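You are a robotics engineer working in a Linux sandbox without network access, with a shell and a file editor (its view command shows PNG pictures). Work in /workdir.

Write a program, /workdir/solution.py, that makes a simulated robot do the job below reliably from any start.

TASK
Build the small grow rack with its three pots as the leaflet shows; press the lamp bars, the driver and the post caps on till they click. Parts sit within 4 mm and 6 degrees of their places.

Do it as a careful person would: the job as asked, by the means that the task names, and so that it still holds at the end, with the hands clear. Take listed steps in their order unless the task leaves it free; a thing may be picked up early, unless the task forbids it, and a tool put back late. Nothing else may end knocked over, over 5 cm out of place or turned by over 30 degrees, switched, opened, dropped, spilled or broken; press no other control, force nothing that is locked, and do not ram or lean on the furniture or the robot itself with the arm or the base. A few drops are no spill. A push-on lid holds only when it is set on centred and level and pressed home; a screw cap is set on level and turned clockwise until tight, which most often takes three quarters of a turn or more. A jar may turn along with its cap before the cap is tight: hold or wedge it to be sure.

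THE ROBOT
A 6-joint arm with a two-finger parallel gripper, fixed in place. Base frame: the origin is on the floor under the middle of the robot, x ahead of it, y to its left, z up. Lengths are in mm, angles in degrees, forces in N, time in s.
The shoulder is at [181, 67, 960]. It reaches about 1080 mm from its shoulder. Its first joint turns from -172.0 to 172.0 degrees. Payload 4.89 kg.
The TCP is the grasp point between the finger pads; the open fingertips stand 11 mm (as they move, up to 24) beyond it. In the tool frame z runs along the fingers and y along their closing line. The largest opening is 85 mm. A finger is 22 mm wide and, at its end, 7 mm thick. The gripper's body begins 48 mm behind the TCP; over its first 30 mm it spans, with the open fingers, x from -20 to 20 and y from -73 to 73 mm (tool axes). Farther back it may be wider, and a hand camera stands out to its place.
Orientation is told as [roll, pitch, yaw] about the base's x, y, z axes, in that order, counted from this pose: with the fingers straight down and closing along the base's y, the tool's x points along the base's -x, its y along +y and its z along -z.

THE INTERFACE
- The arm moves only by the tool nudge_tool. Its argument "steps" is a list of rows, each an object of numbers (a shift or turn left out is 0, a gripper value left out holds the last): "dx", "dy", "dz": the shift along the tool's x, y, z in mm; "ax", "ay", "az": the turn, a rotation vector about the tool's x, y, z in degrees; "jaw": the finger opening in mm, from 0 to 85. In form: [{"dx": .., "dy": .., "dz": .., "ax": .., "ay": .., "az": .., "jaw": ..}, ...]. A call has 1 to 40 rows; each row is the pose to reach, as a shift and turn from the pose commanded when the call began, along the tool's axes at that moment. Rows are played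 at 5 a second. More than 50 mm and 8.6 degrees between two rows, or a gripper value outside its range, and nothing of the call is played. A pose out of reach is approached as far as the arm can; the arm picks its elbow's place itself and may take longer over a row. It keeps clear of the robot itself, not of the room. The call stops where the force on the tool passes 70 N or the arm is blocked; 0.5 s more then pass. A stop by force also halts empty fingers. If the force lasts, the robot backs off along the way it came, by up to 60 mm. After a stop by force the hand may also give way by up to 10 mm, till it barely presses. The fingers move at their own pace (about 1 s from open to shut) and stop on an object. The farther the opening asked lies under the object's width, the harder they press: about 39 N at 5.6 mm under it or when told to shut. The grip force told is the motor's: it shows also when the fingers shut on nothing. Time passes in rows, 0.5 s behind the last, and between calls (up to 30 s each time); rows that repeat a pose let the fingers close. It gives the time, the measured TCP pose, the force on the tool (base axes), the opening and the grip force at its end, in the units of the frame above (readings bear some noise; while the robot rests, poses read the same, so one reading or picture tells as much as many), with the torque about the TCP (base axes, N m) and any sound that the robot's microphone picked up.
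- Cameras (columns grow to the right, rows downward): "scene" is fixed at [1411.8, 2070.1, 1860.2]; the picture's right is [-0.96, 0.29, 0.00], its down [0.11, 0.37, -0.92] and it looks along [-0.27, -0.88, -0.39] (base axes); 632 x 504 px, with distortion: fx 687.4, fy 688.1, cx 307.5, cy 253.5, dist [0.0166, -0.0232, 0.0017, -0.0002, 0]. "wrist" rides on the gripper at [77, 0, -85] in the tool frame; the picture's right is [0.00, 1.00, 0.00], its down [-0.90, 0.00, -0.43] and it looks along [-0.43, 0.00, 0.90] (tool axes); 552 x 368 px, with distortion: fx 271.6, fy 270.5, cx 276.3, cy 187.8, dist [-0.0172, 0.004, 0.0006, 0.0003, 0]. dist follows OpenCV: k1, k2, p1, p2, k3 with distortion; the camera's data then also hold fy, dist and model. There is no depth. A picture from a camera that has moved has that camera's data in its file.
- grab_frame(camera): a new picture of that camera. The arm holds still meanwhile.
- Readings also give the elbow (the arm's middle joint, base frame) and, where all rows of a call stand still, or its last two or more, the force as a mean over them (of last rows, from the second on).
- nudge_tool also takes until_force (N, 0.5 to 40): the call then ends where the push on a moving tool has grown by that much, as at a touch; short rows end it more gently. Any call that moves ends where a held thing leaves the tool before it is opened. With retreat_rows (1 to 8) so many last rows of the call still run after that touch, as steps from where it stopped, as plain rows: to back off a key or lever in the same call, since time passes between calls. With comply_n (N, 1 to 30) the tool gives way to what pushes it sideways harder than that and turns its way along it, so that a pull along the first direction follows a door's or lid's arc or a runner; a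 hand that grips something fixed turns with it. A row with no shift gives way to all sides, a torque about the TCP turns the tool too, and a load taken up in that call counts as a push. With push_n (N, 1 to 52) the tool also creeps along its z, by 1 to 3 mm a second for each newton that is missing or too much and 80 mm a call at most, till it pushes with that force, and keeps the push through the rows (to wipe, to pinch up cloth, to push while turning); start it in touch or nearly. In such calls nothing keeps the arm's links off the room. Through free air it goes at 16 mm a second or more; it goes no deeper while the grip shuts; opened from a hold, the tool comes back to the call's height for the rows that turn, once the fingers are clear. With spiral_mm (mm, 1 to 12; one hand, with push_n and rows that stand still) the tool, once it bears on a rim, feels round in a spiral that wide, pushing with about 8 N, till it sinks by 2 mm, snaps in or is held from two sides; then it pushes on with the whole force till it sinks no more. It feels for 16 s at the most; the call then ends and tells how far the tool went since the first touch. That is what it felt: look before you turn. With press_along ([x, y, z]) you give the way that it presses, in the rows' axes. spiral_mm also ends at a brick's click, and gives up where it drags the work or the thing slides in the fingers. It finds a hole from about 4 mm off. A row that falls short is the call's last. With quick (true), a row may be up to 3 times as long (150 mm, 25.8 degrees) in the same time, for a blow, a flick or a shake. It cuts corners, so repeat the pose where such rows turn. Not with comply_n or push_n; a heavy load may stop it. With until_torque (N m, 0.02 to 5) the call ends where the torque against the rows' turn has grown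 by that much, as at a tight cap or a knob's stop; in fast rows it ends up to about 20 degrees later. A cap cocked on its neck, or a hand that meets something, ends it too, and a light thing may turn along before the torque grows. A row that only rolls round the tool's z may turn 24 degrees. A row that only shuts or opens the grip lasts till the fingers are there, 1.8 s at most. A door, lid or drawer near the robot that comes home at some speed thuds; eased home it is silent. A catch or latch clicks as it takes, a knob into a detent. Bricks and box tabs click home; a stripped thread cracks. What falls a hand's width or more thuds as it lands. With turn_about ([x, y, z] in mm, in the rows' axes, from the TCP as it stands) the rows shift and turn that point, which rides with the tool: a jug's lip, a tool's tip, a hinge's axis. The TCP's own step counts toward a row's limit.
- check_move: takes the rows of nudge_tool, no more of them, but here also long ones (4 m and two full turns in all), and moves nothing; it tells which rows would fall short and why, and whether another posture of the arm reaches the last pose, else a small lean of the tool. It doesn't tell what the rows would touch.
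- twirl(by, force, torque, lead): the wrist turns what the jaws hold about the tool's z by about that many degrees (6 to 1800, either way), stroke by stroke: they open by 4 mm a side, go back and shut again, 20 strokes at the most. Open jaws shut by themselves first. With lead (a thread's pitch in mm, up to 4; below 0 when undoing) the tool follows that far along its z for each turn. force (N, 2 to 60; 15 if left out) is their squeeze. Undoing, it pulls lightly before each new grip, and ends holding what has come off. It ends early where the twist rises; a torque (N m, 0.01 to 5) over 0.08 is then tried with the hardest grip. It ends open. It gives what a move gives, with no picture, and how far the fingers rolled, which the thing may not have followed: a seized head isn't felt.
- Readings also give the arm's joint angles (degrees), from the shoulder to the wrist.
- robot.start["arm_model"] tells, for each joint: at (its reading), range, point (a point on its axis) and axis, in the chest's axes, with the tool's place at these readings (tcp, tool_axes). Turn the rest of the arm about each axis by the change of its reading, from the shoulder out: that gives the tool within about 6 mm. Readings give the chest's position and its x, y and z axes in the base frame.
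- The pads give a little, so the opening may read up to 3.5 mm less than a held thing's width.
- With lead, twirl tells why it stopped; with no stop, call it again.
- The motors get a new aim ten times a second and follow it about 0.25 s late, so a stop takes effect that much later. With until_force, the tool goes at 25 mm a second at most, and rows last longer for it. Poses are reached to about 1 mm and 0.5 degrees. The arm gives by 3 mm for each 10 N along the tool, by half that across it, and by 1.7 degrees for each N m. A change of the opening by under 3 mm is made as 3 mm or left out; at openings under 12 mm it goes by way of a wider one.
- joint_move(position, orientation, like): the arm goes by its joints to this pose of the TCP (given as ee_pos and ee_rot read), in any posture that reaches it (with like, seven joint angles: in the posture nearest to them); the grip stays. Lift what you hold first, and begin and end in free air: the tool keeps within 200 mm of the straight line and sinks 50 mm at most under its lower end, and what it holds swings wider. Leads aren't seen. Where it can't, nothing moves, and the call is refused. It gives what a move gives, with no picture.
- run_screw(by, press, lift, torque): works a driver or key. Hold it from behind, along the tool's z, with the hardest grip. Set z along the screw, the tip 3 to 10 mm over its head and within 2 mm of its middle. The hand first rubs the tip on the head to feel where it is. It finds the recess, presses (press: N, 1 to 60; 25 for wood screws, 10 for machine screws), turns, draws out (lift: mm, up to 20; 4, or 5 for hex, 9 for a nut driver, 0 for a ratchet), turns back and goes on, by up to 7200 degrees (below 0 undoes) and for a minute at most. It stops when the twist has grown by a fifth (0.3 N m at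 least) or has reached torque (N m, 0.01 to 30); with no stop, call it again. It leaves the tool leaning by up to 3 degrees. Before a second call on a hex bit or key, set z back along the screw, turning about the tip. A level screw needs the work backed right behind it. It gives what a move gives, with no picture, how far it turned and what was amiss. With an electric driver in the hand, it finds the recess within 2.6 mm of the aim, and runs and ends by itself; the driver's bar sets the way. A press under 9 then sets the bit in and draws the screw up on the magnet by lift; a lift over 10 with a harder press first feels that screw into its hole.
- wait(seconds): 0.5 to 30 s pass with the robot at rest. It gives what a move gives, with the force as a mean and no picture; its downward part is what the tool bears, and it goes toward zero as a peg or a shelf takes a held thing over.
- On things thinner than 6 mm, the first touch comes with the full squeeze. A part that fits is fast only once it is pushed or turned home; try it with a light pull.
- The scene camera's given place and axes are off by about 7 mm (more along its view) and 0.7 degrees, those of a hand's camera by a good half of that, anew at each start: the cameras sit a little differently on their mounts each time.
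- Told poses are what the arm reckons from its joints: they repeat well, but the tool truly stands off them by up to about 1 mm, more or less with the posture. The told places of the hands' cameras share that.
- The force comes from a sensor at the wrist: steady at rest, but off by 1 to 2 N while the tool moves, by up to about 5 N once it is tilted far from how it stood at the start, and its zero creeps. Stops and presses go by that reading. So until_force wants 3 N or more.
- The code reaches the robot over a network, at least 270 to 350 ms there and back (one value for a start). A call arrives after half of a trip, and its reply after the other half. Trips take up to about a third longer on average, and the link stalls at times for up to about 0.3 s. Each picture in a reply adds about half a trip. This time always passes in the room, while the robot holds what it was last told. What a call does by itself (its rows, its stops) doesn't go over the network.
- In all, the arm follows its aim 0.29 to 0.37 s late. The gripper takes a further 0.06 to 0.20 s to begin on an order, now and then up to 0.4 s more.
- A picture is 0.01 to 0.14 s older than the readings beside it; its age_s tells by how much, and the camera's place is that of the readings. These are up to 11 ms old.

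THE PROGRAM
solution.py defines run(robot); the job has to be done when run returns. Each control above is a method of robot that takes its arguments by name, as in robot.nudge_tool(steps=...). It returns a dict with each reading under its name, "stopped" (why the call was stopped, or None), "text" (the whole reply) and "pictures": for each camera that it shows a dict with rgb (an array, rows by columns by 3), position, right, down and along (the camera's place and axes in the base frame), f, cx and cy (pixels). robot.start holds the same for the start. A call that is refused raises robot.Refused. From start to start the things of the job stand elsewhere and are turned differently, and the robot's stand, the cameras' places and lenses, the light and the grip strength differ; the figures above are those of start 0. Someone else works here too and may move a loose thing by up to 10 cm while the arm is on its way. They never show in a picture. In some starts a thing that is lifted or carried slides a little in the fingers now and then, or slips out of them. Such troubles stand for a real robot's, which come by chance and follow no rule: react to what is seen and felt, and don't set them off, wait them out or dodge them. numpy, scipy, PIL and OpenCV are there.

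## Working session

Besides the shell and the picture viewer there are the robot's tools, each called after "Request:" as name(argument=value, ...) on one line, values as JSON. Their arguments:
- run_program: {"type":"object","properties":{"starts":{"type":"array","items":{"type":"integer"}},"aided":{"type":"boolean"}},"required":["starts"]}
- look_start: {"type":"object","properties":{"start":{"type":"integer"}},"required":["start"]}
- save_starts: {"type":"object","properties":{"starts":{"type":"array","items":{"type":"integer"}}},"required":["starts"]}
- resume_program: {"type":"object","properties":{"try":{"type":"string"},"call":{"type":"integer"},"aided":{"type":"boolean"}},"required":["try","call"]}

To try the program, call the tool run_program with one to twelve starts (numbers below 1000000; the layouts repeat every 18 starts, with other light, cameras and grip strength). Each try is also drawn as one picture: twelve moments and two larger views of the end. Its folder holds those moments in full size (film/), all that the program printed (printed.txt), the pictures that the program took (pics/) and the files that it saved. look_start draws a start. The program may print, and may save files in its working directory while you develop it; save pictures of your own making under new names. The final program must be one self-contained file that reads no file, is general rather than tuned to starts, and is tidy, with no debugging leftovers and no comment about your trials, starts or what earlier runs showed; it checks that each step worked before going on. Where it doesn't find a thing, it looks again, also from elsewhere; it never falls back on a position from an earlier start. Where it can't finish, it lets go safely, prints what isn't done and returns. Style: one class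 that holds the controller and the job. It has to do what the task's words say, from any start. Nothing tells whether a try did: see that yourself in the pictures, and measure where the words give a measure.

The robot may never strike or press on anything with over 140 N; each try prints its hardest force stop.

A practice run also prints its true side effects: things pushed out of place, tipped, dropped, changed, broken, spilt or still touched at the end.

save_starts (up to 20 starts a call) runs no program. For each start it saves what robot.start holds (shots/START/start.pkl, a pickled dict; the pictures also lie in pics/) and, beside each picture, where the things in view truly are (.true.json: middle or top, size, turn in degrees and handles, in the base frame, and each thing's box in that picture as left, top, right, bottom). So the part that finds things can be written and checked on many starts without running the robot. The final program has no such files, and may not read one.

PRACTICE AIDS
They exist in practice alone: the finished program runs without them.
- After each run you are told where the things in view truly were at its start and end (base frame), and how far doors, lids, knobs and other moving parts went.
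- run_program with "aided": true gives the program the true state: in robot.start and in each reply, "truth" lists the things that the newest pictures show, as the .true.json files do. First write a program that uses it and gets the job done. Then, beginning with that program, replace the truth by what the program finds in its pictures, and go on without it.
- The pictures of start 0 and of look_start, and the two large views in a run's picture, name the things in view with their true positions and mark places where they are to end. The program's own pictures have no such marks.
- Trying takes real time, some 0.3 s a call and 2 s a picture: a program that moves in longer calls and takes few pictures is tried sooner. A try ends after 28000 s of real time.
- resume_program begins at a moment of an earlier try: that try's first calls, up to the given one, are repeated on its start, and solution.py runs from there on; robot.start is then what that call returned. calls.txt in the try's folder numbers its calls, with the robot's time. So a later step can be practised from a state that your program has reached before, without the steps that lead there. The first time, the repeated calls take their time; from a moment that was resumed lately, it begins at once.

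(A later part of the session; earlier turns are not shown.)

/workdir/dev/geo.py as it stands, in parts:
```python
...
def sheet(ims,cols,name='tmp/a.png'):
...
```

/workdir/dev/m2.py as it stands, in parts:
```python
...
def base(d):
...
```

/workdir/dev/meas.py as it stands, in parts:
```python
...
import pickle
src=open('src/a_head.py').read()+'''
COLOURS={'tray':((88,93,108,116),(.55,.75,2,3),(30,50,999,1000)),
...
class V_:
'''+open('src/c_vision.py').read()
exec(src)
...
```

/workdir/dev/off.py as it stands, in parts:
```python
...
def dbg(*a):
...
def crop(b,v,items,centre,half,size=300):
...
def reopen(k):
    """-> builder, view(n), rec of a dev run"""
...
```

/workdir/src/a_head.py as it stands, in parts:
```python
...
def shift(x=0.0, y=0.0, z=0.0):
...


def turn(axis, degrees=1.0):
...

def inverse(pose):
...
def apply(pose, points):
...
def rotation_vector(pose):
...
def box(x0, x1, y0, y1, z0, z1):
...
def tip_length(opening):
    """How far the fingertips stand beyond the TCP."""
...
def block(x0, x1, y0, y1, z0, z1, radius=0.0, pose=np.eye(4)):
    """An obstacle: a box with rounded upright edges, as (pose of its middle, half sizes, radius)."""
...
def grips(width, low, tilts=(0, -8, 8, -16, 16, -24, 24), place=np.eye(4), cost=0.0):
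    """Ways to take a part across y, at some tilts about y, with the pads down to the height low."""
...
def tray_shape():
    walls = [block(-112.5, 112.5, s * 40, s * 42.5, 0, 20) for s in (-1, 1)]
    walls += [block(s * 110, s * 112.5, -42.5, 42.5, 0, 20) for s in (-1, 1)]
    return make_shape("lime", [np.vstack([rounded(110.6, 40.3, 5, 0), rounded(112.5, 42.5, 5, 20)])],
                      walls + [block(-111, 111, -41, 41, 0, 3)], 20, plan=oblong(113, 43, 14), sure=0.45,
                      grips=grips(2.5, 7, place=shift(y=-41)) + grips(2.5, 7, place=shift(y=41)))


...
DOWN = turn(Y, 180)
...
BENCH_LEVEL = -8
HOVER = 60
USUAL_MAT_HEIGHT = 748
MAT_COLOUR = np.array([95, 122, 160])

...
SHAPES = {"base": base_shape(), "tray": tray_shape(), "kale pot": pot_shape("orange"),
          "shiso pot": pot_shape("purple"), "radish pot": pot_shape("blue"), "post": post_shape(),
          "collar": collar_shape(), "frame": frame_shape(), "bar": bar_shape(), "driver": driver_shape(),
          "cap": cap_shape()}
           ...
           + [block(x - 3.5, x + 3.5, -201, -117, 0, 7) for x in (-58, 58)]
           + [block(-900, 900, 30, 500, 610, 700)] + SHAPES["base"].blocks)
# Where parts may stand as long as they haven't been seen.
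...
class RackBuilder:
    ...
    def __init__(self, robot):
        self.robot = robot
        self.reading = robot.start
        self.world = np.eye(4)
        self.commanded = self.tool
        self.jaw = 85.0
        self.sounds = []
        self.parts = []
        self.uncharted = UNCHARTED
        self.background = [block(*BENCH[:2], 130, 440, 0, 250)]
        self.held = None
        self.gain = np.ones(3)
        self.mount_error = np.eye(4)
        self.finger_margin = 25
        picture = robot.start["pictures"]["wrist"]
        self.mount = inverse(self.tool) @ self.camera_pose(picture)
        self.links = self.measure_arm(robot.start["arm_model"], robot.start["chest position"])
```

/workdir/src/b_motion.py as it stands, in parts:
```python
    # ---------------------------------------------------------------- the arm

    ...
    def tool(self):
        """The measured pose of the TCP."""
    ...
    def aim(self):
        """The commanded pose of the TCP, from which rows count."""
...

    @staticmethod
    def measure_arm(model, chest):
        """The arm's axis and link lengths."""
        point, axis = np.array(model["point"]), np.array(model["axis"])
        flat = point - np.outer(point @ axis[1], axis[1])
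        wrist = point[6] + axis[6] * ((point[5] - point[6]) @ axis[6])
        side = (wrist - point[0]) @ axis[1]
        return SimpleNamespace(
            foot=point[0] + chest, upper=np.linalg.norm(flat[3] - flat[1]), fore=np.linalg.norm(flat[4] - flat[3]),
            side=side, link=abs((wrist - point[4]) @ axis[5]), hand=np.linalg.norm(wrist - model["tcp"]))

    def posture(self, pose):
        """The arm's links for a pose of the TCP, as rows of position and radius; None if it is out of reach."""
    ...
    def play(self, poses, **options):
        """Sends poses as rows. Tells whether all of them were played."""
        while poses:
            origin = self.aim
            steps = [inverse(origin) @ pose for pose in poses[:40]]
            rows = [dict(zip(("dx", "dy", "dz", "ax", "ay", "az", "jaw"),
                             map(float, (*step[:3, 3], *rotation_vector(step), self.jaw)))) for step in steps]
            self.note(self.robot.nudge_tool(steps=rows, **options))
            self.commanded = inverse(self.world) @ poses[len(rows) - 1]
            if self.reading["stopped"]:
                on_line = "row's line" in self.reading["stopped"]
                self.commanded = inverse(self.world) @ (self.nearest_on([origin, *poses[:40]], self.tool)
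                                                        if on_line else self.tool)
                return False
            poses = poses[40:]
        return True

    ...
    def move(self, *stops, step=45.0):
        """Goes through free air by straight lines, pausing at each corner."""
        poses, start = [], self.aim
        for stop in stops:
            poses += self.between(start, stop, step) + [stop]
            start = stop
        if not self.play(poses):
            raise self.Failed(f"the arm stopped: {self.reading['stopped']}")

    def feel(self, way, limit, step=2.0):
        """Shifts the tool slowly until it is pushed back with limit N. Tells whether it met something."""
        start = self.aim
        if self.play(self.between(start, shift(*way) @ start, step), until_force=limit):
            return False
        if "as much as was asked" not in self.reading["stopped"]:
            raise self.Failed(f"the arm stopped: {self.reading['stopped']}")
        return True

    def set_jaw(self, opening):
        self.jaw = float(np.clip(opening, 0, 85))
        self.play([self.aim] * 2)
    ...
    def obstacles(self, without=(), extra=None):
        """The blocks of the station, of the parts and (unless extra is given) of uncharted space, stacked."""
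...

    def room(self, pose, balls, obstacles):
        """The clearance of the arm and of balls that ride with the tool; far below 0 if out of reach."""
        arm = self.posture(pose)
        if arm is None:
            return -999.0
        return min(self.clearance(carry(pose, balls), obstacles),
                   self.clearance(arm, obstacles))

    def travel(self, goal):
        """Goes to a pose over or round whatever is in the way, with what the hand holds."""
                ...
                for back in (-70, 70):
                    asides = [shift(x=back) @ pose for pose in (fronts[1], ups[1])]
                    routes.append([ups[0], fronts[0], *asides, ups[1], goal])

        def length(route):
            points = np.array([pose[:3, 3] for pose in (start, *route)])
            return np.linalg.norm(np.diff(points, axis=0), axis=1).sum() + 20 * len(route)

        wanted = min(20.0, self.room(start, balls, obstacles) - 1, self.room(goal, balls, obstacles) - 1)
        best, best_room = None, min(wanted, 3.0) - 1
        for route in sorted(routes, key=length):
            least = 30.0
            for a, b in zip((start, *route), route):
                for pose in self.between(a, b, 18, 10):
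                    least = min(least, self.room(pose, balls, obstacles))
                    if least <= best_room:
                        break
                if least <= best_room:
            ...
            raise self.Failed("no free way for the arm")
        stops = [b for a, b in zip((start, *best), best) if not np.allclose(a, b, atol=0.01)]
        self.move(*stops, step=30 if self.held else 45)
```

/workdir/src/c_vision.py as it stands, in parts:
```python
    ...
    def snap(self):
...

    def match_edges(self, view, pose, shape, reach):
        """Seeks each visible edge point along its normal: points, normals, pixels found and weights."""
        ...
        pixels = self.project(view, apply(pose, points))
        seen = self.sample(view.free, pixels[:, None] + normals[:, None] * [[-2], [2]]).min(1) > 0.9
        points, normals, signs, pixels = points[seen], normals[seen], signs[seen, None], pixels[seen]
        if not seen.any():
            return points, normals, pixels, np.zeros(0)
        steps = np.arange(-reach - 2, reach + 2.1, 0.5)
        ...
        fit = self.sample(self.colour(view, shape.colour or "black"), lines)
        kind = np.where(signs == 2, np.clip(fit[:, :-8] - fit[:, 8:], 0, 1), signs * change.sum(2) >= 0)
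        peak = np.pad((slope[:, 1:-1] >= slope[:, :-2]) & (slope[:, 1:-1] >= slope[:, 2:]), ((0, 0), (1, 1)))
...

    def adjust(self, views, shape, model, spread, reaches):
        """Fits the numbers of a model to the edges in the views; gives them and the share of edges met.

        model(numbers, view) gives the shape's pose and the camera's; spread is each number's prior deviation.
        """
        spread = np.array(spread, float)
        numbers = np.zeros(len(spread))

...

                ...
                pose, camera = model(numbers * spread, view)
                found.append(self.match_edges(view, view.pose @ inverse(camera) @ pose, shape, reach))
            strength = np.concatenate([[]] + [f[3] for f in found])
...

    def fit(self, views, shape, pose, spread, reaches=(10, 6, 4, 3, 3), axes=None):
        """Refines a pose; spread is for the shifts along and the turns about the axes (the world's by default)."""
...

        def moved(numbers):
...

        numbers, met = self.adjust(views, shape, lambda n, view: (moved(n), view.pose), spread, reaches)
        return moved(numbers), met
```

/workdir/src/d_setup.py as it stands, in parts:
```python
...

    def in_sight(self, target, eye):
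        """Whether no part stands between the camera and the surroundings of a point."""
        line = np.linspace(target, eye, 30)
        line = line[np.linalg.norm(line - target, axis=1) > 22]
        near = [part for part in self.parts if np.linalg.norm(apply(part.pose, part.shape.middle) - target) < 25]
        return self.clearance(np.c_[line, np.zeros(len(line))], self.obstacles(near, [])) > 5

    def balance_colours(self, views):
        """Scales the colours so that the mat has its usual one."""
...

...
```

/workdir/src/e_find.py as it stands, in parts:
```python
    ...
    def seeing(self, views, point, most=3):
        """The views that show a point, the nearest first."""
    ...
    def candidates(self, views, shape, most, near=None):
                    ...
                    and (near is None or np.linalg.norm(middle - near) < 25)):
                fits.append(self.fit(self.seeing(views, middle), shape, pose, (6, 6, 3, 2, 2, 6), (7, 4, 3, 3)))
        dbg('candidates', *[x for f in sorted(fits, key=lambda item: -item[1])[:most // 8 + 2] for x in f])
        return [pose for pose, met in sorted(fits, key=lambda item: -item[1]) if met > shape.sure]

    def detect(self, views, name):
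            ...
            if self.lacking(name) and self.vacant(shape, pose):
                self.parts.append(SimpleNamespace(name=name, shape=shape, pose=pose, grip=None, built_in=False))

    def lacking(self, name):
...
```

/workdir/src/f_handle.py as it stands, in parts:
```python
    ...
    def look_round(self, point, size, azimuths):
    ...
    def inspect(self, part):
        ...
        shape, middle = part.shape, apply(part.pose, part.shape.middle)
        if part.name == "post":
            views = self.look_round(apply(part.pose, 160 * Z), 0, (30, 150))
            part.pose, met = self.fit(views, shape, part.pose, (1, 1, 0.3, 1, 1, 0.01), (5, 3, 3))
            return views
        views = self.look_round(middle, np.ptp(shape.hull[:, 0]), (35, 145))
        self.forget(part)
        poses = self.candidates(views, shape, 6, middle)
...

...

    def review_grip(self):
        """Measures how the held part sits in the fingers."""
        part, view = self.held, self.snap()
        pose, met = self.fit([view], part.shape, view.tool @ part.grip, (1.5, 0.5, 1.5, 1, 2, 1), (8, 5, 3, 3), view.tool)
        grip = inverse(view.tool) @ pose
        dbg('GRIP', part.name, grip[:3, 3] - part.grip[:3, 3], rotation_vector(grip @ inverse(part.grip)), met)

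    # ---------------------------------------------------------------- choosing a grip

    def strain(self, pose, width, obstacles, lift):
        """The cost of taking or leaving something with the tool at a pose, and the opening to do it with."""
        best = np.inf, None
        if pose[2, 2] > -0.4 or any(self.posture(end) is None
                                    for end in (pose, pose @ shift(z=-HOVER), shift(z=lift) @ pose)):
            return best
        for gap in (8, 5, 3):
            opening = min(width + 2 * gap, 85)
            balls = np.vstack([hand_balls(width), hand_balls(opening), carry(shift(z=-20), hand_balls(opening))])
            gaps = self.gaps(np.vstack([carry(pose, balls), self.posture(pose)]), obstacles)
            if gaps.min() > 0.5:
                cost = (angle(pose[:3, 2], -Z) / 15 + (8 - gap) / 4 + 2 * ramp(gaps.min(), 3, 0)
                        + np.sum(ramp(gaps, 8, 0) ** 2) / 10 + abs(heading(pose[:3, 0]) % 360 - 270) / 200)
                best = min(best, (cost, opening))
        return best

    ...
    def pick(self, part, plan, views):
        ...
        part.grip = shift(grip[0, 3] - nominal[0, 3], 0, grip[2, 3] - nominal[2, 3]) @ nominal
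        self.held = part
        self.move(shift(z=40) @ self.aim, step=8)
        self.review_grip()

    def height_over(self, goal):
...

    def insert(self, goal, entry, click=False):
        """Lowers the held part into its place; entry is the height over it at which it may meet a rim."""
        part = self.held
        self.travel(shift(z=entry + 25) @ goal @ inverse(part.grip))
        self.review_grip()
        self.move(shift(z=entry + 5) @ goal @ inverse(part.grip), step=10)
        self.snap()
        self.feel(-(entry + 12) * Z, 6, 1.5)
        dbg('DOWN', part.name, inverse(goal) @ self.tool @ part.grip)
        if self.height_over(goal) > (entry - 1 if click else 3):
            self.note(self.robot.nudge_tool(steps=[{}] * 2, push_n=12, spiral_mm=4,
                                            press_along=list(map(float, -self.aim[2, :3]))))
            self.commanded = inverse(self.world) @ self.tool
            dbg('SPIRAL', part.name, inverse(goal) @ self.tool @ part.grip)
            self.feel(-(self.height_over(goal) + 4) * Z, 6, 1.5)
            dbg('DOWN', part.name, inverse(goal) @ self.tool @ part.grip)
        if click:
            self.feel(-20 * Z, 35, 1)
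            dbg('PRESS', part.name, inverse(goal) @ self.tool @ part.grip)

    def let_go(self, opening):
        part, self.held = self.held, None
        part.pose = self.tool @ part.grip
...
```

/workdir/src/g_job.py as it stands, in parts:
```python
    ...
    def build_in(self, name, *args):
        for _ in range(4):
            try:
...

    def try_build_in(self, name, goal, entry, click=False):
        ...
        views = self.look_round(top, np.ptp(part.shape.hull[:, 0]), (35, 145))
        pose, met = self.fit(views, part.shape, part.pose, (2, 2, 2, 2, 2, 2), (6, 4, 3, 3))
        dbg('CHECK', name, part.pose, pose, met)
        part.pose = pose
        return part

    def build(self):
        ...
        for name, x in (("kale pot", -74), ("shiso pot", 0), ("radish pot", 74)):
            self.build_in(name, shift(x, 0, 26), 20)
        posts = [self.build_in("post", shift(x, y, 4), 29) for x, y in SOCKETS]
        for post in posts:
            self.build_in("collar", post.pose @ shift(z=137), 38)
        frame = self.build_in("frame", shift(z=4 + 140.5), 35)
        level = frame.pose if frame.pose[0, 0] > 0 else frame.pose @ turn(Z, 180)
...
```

View /workdir/tmp/a.png

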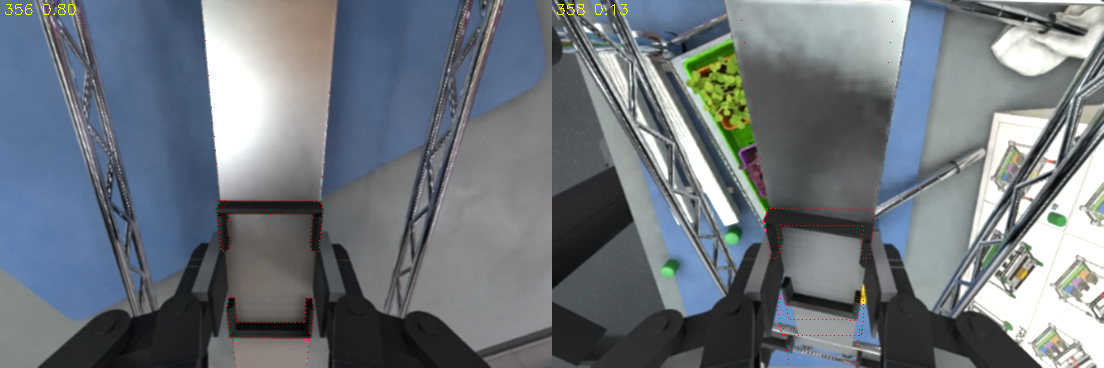

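```bash
cd /workdir && python3 - <<'E'
import re
def sub(f,old,new,cnt=1):
    s=open(f).read(); assert old in s,(f,old); open(f,'w').write(s.replace(old,new))
def between(f,a,b,new):
    s=open(f).read(); i=s.index(a); j=s.index(b,i+1) if b else len(s); open(f,'w').write(s[:i]+new+s[j:])
open('dev/ed.py','w').write('''import os
os.chdir('/workdir/src')
def sub(f,old,new):
    s=open(f).read(); assert old in s,(f,old); open(f,'w').write(s.replace(old,new))
def between(f,a,b,new):
    s=open(f).read(); i=s.index(a); j=s.index(b,i+1) if b else len(s); open(f,'w').write(s[:i]+new+s[j:])
''')
exec(open('dev/ed.py').read())
sub('a_head.py',''' + SHAPES["base"].blocks)''',')')
sub('a_head.py','''        self.parts = []
''','''        self.doubt = 1.0
        self.parts = []
        self.base = self.add_part("base", np.eye(4), built_in=True)
''')
sub('e_find.py','''                self.parts.append(SimpleNamespace(name=name, shape=shape, pose=pose, grip=None, built_in=False))
''','''                self.add_part(name, pose)

    def add_part(self, name, pose, built_in=False):
        self.parts.append(SimpleNamespace(name=name, shape=SHAPES[name], pose=pose, grip=None, built_in=built_in))
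        return self.parts[-1]
''')
sub('b_motion.py','''                                                        if on_line else self.tool)
''','''                                                        if on_line else self.tool)
                self.doubt = 3.0
''')
sub('b_motion.py','''            raise self.Failed(f"the arm stopped: {self.reading['stopped']}")

    def feel''','''            raise self.Failed(f"the arm stopped: {self.reading['stopped']}")
        if np.linalg.norm(self.tool[:3, 3] - self.aim[:3, 3]) > 8:
            self.commanded, self.doubt = inverse(self.world) @ self.tool, 10.0
            raise self.Failed("the arm fell short of a pose")
        self.track_aim()

    def track_aim(self):
        """The commanded pose isn't told, so its estimate is drawn toward where the free tool comes to rest."""
        share, error = self.doubt / (self.doubt + 1), inverse(self.aim) @ self.tool
        self.commanded = self.commanded @ shift(*error[:3, 3] * share) @ turn(rotation_vector(error), share)
        self.doubt = share + 0.05

    def feel''')
between('b_motion.py','        wanted = min(20.0','        stops = [b for','''        ends = [(end[:3, 3], self.room(end, balls, obstacles)) for end in (start, goal)]

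        def lack(route, bearable):
            """By how much a route comes too near to things; near its ends it may be as near as they are."""
            worst = 0.0
            for a, b in zip((start, *route), route):
                for pose in self.between(a, b, 15, 6):
                    wanted = min(20.0, *(room - 1 + 0.15 * np.linalg.norm(pose[:3, 3] - at) for at, room in ends))
                    worst = max(worst, 1 - self.room(pose, balls, obstacles) / wanted if wanted > 1 else
                                wanted - self.room(pose, balls, obstacles))
                    if worst >= bearable:
                        return worst
            return worst

        best, least = None, 0.5
        for route in sorted(routes, key=length) if ends[1][1] > 0 else ():
            if least > 0 and (worst := lack(route, least)) < least:
                best, least = route, worst
        if best is None:
            raise self.Failed("no free way for the arm")
''')
sub('b_motion.py','''    def room(self''','''    @staticmethod
    def hidden(points, eye, obstacles):
        """For each point, whether an obstacle stands between it and the eye."""
        poses, halves, radii = obstacles
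        halves = (halves - np.c_[radii, radii, 0 * radii] * 0.12)[:, None]
        starts = (points - poses[:, None, :3, 3]) @ poses[:, :3, :3]
        ways = (eye - points) @ poses[:, :3, :3] + 1e-9
        a, b = (-halves - starts) / ways, (halves - starts) / ways
        skip = 3 / np.linalg.norm(eye - points, axis=1)
        return (np.maximum(np.minimum(a, b).max(2), skip) < np.minimum(np.maximum(a, b).min(2), 1)).any(0)

    def room(self''')
between('d_setup.py','    def in_sight','    def balance_colours','''    def in_sight(self, target, eye):
        """Whether nothing stands between the camera and the surroundings of a point."""
        points = target + box(-6, 6, -6, 6, 0, 0)[::2] + 20 * (eye - target) / np.linalg.norm(eye - target)
        near = [part for part in self.parts if np.linalg.norm(apply(part.pose, part.shape.middle) - target) < 25]
        return not self.hidden(points, eye, self.obstacles(near, [])).any()

''')
sub('c_vision.py','def match_edges(self, view, pose, shape, reach):','def match_edges(self, view, pose, shape, reach, screens, lenient):')
sub('c_vision.py','''.min(1) > 0.9
        points,''','''.min(1) > 0.9
        if screens:
            seen &= ~self.hidden(apply(pose, points), view.pose[:3, 3], screens)
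        points,''')
sub('c_vision.py','np.clip(fit[:, :-8] - fit[:, 8:], 0, 1)','np.clip(fit[:, :-8] - fit[:, 8:], 0.45 * lenient, 1)')
sub('c_vision.py','def adjust(self, views, shape, model, spread, reaches):','def adjust(self, views, shape, model, spread, reaches, screens=None, lenient=False):')
sub('c_vision.py','''is each number's prior deviation.
''','''is each number's prior deviation.
        screens are obstacles that may hide edges. If lenient, edges of the wrong colour count too.
''')
sub('c_vision.py','''found.append(self.match_edges(view, view.pose @ inverse(camera) @ pose, shape, reach))''','''found.append(self.match_edges(view, view.pose @ inverse(camera) @ pose, shape, reach, screens, lenient))''')
sub('c_vision.py','reaches=(10, 6, 4, 3, 3), axes=None):','reaches=(6, 4, 3, 3), axes=None, lenient=False):')
sub('c_vision.py','''        numbers, met = self.adjust(views, shape, lambda n, view: (moved(n), view.pose), spread, reaches)
''','''        itself = [part for part in self.parts if part.shape is shape
                  and np.linalg.norm(apply(part.pose, shape.middle) - pivot[:3, 3]) < 15]
        screens = None if axes is not None or shape is SHAPES["base"] and len(self.parts) == 1 else self.obstacles(itself, [])
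        numbers, met = self.adjust(views, shape, lambda n, view: (moved(n), view.pose), spread, reaches, screens,
                                   lenient)
''')
between('f_handle.py','        if part.name == "post":','        views = self.look_round(middle','''        if part.name == "post":
            views = self.look_round(apply(part.pose, 150 * Z), 100, (20, 160))
            pose, met = self.fit(views, shape, part.pose, (0.2, 0.2, 0.2, 0.1, 0.1, 0.01), (3, 3))
            dbg('POST', pose, met)
            return views
''')
sub('e_find.py','''                fits.append(self.fit(self.seeing(views, middle), shape, pose, (6, 6, 3, 2, 2, 6), (7, 4, 3, 3)))
''','''                spread = (6, 6, 3, 2, 2, 6) if shape.colour else (0.01,) * 6
                fits.append(self.fit(self.seeing(views, middle), shape, pose, spread, (7, 4, 3, 3)))
''')
between('f_handle.py','    def review_grip','    # ------','''    def review_grip(self):
        """Measures how the held part sits in the fingers, where it may have slid or swung."""
        part, view = self.held, self.snap()
        if abs(self.reading["width"] - part.width) > 2:
            raise self.Failed(f"the {part.name} has slipped")

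        def fitted(change, spread, reaches):
            pose, met = self.fit([view], part.shape, view.tool @ change @ part.grip, spread, reaches, view.tool, True)
            return met, inverse(view.tool) @ pose

        met, grip = fitted(np.eye(4), (1.5, 0.5, 1.5, 1, 2, 0.5), (6, 4, 3, 3))
        dbg('GRIP', part.name, grip[:3, 3] - part.grip[:3, 3], rotation_vector(grip @ inverse(part.grip)), met)
        if met < 0.75:
            pads = shift(z=tip_length(part.width) - 6)
            changes = [shift(z=down) @ pads @ turn(Y, swing) @ inverse(pads) for down in (0, 4, 9)
                       for swing in (0, -6, 6, -14, 14)]
            other = max((fitted(change, (4, 0.5, 4, 4, 6, 1), (14, 9, 6, 4, 3, 3)) for change in changes),
                        key=lambda item: item[0])
            dbg('GRIP wide', part.name, other[1][:3, 3] - part.grip[:3, 3], rotation_vector(other[1] @ inverse(part.grip)), other[0])
            if other[0] > met + 0.12:
                met, grip = other
        part.grip = grip

''')
sub('f_handle.py','        self.held = part\n','        self.held, part.width = part, self.reading["width"]\n')
between('f_handle.py','    def insert','    def let_go','''    def insert(self, goal, entry, click=False):
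        """Lowers the held part into its place; entry is the height over it at which it may meet a rim."""
        part = self.held
        self.travel(shift(z=entry + 25) @ goal @ inverse(part.grip))
        for x, y in PROBES:
            self.review_grip()
            self.move(shift(x, y, entry + 6) @ goal @ inverse(part.grip), step=10)
            self.feel(-(entry + 12) * Z, 6, 1.5)
            dbg('DOWN', part.name, inverse(goal) @ self.tool @ part.grip)
            if click:
                self.feel(-20 * Z, 35, 1)
                dbg('PRESS', part.name, inverse(goal) @ self.tool @ part.grip)
                self.move(self.tool)
            elif 3 < self.height_over(goal) < entry - 4:
                self.feel(-(self.height_over(goal) + 6) * Z, 14, 1.5)
                dbg('DOWN2', part.name, inverse(goal) @ self.tool @ part.grip)
            if self.height_over(goal) < 3:
                return
            self.move(shift(z=entry + 8 - self.height_over(goal)) @ self.aim, step=8)
        raise self.Failed(f"the {part.name} won't go into its place")

''')
sub('a_head.py','HOVER = 60\n','HOVER = 60\nPROBES = ((0, 0), (0, 0), (1.5, 0), (-1.5, 0), (0, 1.5), (0, -1.5))\n')
sub('a_head.py','grips(2.5, 7, place=shift(y=-41)) + grips(2.5, 7,','grips(2.5, 6, place=shift(y=-41)) + grips(2.5, 6,')
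sub('a_head.py','block(-111, 111, -41, 41, 0, 3)','block(-111, 111, -41, 41, 0, 4)')
sub('g_job.py','shift(x, 0, 26)','shift(x, 0, 28)')
sub('g_job.py','shift(x, y, 4), 29)','shift(x, y, 6), 27)')
sub('g_job.py','shift(z=4 + 140.5)','shift(z=6 + 140.5)')
sub('g_job.py','''        pose, met = self.fit(views, part.shape, part.pose, (2, 2, 2, 2, 2, 2), (6, 4, 3, 3))
''','''        pose, met = self.fit(views, part.shape, part.pose, (2, 2, 2, 2, 2, 2), (6, 4, 3, 3))
        if name == "post": pose, met = self.fit(views, part.shape, goal, (.6, .6, 1, .4, .4, .01), (6, 4, 3, 3)); dbg('TOP', apply(pose, 175 * Z))
        dbg('BASE', *self.fit(views, self.base.shape, self.base.pose, (2, 2, .2, .05, .05, 1)))
''')
sub('g_job.py','''        for _ in range(4):''','''        for _ in range(2):''')
E
sed -i "s/if state: b.parts=.*/b.parts=[SimpleNamespace(name=a,shape=SHAPES[a],pose=p,built_in=c,grip=None) for a,p,c in parts]/" dev/off.py
cat > dev/lg.sh <<'E'
#!/bin/bash
# dev/lg.sh RUN [pattern]
grep -E "^(${2:-=====|GRIP|DOWN|SPIRAL|PRESS|CHECK|TROUBLE|TOP|BASE})|sound" /workdir/runs/$1*/log.txt | cut -c1-${3:-150}
E
chmod +x dev/lg.sh; dev/build.sh
```

```text
(no output)
```

Request:
run_program(starts=[3])

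```text
start 3: the program ran to its end; ended at 624 s after 281 calls; force stops 0; side effects: none; picture: runs/013_start3/film.png
truly, at the start (base frame, mm): drip tray middle [363.0, -557.0, 756.0], turned -36.0 degrees; kale pot middle [528.0, -507.0, 780.0], turned 86.0 degrees; shiso pot middle [309.0, -366.0, 780.0], turned 159.0 degrees; radish pot middle [452.0, -385.0, 780.0], turned -137.0 degrees; chrome post middle [746.0, 11.0, 835.0], turned -135.0 degrees; tapered collar middle [412.0, -253.0, 758.0], turned -135.0 degrees; chrome post middle [792.0, -35.0, 835.0], turned -135.0 degrees; tapered collar middle [445.0, -223.0, 758.0], turned 59.0 degrees; chrome post middle [838.0, -81.0, 835.0], turned -135.0 degrees; tapered collar middle [496.0, -338.0, 758.0], turned -135.0 degrees; chrome post middle [884.0, -127.0, 835.0], turned -135.0 degrees; tapered collar middle [385.0, -347.0, 758.0], turned 24.0 degrees; lamp frame middle [940.0, 119.0, 760.0], turned 13.0 degrees; lamp bar middle [594.0, -141.0, 763.0], turned -135.0 degrees; lamp bar middle [555.0, -103.0, 763.0], turned -135.0 degrees; clip-on driver middle [573.0, -421.0, 762.0], turned 30.0 degrees
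truly, at the end (base frame, mm): drip tray middle [685.0, -234.0, 782.0], turned -135.0 degrees; kale pot middle [736.0, -183.0, 808.0], turned 135.0 degrees; shiso pot middle [684.0, -234.0, 808.0], turned 45.0 degrees; radish pot middle [633.0, -286.0, 808.0], turned 135.0 degrees; chrome post middle [746.0, 11.0, 835.0], turned -135.0 degrees; tapered collar middle [412.0, -253.0, 758.0], turned -135.0 degrees; chrome post middle [547.0, -285.0, 841.0], turned -124.0 degrees; tapered collar middle [445.0, -223.0, 758.0], turned 59.0 degrees; chrome post middle [838.0, -81.0, 835.0], turned -135.0 degrees; tapered collar middle [496.0, -338.0, 758.0], turned -135.0 degrees; chrome post middle [634.0, -373.0, 841.0], turned -135.0 degrees; tapered collar middle [385.0, -347.0, 758.0], turned 24.0 degrees; lamp frame middle [940.0, 119.0, 760.0], turned 13.0 degrees; lamp bar middle [594.0, -141.0, 763.0], turned -135.0 degrees; lamp bar middle [555.0, -103.0, 763.0], turned -135.0 degrees; clip-on driver middle [573.0, -421.0, 762.0], turned 30.0 degrees
kale pot the kale pot isn't where it was seen
post the post won't go into its place
post the fingers missed the post
b
    b.build()
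    ~~~~~~~^^
  File "solution.py", line 1204, in build
    posts = [self.build_in("post", shift(x, y, 6), 27) for x, y in SOCKETS]
             ~~~~~~~~~~~~~^^^^^^^^^^^^^^^^^^^^^^^^^^^^
  File "solution.py", line 1174, in build_in
    raise self.Failed(name)
<run_path>.Failed: post
```

```bash
cd /workdir && dev/lg.sh 013 '=====|GRIP|DOWN|CHECK|TROUBLE|TOP|BASE|POST|candidates' 120 | sed -n '11,90p'
```

```text
candidates [-215.0 65.0 0.0|0.0 -0.0 -0.0] 0.83
===== tray [456.1 0.9 -1.7|6.3 -0.2 98.6] [0.0 0.0 24.0|0.0 0.0 0.0]
candidates [456.0 2.5 -3.8|4.0 -1.0 98.8] 0.78
GRIP tray [-0.16  0.4  -0.57] [ 0.02 -0.93  0.05] 0.93
GRIP tray [ 0.2  -0.07 -0.11] [-0.08  1.15  0.07] 1.0
DOWN tray [-0.2 -0.1 -0.6|0.2 -0.1 0.0]
BASE [-0.0 -0.1 -0.1|-0.0 0.0 -0.0] 0.96
CHECK tray [-0.2 -0.1 23.4|0.2 -0.1 0.0] [0.3 -0.7 23.0|1.3 0.1 0.1] 0.91
===== kale pot [305.4 83.2 1.5|0.3 -0.9 39.2] [-74.0 0.0 28.0|0.0 0.0 0.0]
candidates
TROUBLE the kale pot isn't where it was seen
candidates [-427.5 -70.5 -1.1|-0.1 0.1 148.1] 0.76 [31.7 -119.2 1.6|3.7 1.2 0.6] 0.22 [29.2 -240.9 -2.3|2.4 1.3 -0.0] 0.
candidates [384.1 26.8 -1.8|0.3 -0.8 44.9] 0.52 [349.7 -10.3 0.4|-0.0 -0.3 43.3] 0.18
candidates [360.5 -172.3 -2.0|-0.7 0.4 24.6] 0.51 [360.8 -172.0 -2.4|-0.6 0.0 24.3] 0.5
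candidates [273.8 -57.4 1.9|0.5 -0.8 -4.7] 0.58 [273.7 -57.5 2.0|0.5 -0.8 -4.5] 0.57 [273.8 -57.5 2.1|0.5 -0.7 -4.6] 0.5
candidates [-1.3 -184.7 7.4|0.2 -4.2 -0.3] 0.99 [0.9 -127.7 7.0|9.3 0.5 0.3] 0.84 [-419.2 -64.7 0.1|0.0 -0.1 148.3] 0.43
candidates [213.0 55.7 -2.0|-0.3 -0.5 165.5] 0.96
candidates [208.5 -179.4 0.1|0.5 -0.1 -0.8] 0.9 [163.4 -176.5 0.2|-0.1 0.1 -0.5] 0.84 [209.0 -59.4 -0.2|0.5 0.1 0.1] 0.8
candidates [-144.7 -250.4 -6.5|-0.4 0.3 -0.6] 0.93 [-144.7 -250.4 -6.6|-0.4 0.3 -0.6] 0.93 [196.2 -221.3 1.3|-0.4 0.2 -0
candidates [-215.0 0.0 -0.0|-0.0 0.0 -0.0] 0.76 [-215.0 -65.0 0.0|-0.0 0.0 -0.0] 0.73 [-215.0 -130.0 -0.0|0.0 -0.0 0.0] 
candidates [-215.0 65.0 0.0|0.0 -0.0 -0.0] 0.9
===== kale pot [384.1 26.8 -1.8|0.3 -0.8 44.9] [-74.0 0.0 28.0|0.0 0.0 0.0]
candidates [383.8 25.4 0.4|0.2 -0.3 45.1] 0.33 [383.7 25.4 0.5|0.2 -0.1 45.0] 0.32
GRIP kale pot [-0.24  0.4   0.17] [-0.24  0.21 -0.15] 0.62
GRIP wide kale pot [ 2.22  0.17 -4.58] [ 0.24  2.2  -0.3 ] 0.72
GRIP kale pot [-0.74  0.87 -0.77] [-0.82 -0.31  0.23] 0.59
GRIP wide kale pot [-1.04  1.   -0.5 ] [-1.18 -0.88  0.48] 0.63
DOWN kale pot [-0.1 -0.9 -0.2|-0.1 -0.1 0.1]
BASE [0.0 -0.2 -0.1|0.0 -0.0 -0.0] 0.97
CHECK kale pot [-73.1 -0.1 27.8|-0.1 -0.1 90.1] [-73.6 1.2 27.2|0.9 -2.2 89.6] 0.26
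===== shiso pot [360.5 -172.3 -2.0|-0.7 0.4 24.6] [0.0 0.0 28.0|0.0 0.0 0.0]
candidates [359.2 -172.4 0.4|-1.1 1.8 23.2] 0.37 [358.3 -172.4 0.4|-0.7 2.9 23.5] 0.36
GRIP shiso pot [ 0.05  0.13 -0.13] [0.03 0.49 0.07] 0.46
GRIP wide shiso pot [-0.38  0.1   0.35] [ 0.07 -0.    0.18] 0.47
GRIP shiso pot [ 0.45 -0.1  -0.03] [ 0.41  0.25 -0.04] 0.57
GRIP wide shiso pot [ 0.59 -0.14 -0.23] [ 0.56  0.38 -0.36] 0.57
DOWN shiso pot [0.1 0.0 0.6|0.1 0.0 0.0]
BASE [-0.2 -0.2 0.1|-0.0 0.0 -0.1] 0.95
CHECK shiso pot [0.1 0.0 28.6|0.1 0.0 0.0] [-1.1 0.7 28.1|2.4 1.3 0.4] 0.35
===== radish pot [273.8 -57.4 1.9|0.5 -0.8 -4.7] [74.0 0.0 28.0|0.0 0.0 0.0]
candidates [272.4 -57.0 -0.2|0.4 -0.1 -2.6] 0.57
GRIP radish pot [-0.53  0.25 -0.25] [0.06 0.45 0.14] 0.67
GRIP wide radish pot [-0.49  0.13 -0.32] [0.22 0.52 0.27] 0.67
GRIP radish pot [ 0.74  0.03 -0.9 ] [0.01 0.56 0.08] 0.56
GRIP wide radish pot [ 2.22 -0.13 -3.93] [0.5  1.29 0.12] 0.58
DOWN radish pot [0.0 0.9 1.2|-0.1 0.0 -0.1]
BASE [0.1 0.2 0.0|0.0 0.0 -0.0] 0.93
CHECK radish pot [74.0 0.9 29.2|-0.1 0.0 -0.1] [73.1 1.8 28.0|2.1 1.2 -0.1] 0.26
===== post [-215.0 65.0 0.0|0.0 -0.0 -0.0] [135.0 62.0 6.0|0.0 0.0 0.0]
POST [-215.0 64.7 -0.0|0.0 0.0 -0.0] 0.69
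GRIP post [ 0.96 -0.11  0.68] [0.17 0.17 0.  ] 0.92
GRIP post [-0.19 -0.47  0.42] [ 0.09  0.09 -0.01] 0.87
DOWN post [0.5 -0.4 -1.1|-0.2 0.1 -0.0]
TOP [134.87  62.8  179.13]
BASE [-0.7 0.2 -0.1|-0.0 0.0 0.0] 0.91
CHECK post [135.4 62.5 4.9|-0.2 0.1 90.0] [134.5 62.7 4.1|-0.0 0.1 -0.0] 0.76
===== post [-215.0 -65.0 0.0|-0.0 0.0 -0.0] [135.0 -62.0 6.0|0.0 0.0 0.0]
POST [-215.0 -65.2 -0.1|-0.0 -0.0 -0.0] 0.67
GRIP post [ 3.15 -0.27 -0.31] [0.15 1.31 0.01] 0.83
GRIP post [1.63 1.09 0.98] [-0.69  0.5   0.01] 0.81
DOWN post [1.0 0.1 17.2|-0.1 -0.1 0.2]
DOWN2 post [1.4 0.1 17.1|-0.1 -0.2 0.2]
GRIP post [-1.41  0.85  0.11] [-0.31 -0.77  0.01] 0.78
DOWN post [0.9 0.5 17.1|0.2 -0.2 -0.3]
DOWN2 post [1.5 0.4 17.1|0.2 -0.3 -0.3]
GRIP post [3.82 0.43 0.67] [0.03 1.08 0.  ] 0.85
DOWN post [0.2 -1.2 16.3|-0.1 0.0 0.3]
DOWN2 post [1.3 -1.6 16.4|-0.2 -0.1 0.3]
GRIP post [-2.11  2.09  0.33] [-0.78 -1.67  0.02] 0.84
DOWN post [0.5 2.2 15.9|0.0 0.1 -0.1]
DOWN2 post [0.8 2.4 15.9|0.1 0.1 -0.1]
GRIP post [ 3.48 -0.84  0.17] [ 0.35  1.59 -0.01] 0.85
DOWN post [2.4 0.9 15.6|0.1 -0.3 -0.1]
DOWN2 post [3.1 0.7 15.5|0.2 -0.3 -0.1]
GRIP post [2.   0.18 1.05] [-0.1   0.61  0.  ] 0.83
DOWN post [-1.4 -0.1 14.4|-0.1 0.0 -0.1]
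DOWN2 post [-0.3 0.4 14.4|-0.0 -0.1 -0.1]
TROUBLE the post won't go into its place
candidates [-427.6 -70.6 -1.1|0.1 0.3 148.1] 0.81 [74.7 -240.0 1.4|3.8 -1.2 0.3] 0.22 [34.6 -239.8 0.4|4.9 -1.3 0.3] 0.2
candidates [-0.9 -184.8 7.2|-0.1 -3.7 -0.2] 0.98 [1.1 -128.3 7.7|8.5 0.0 0.1] 0.83 [-331.5 -116.3 -0.8|-2.5 -0.2 59.1] 0
```

```bash
cd /workdir && cat > tmp/t.py <<'E'
exec(open('dev/off.py').read())
b,view,R=reopen('013'); ims=[]
for n in sorted(R['views']):
    h=R['views'][n][5]
    if h and h[0]=='post' and len(ims)<12:
        v=view(n); f=[f for f in R['fits'] if n in f[1]][0]
        ims+=[crop(b,v,[],apply(f[4],15*Z),22,200),crop(b,v,[(SHAPES['post'],f[4])],apply(f[4],15*Z),22,200)]
geo.sheet(ims,6)
E
python3 tmp/t.py
```

```text
(no output)
```

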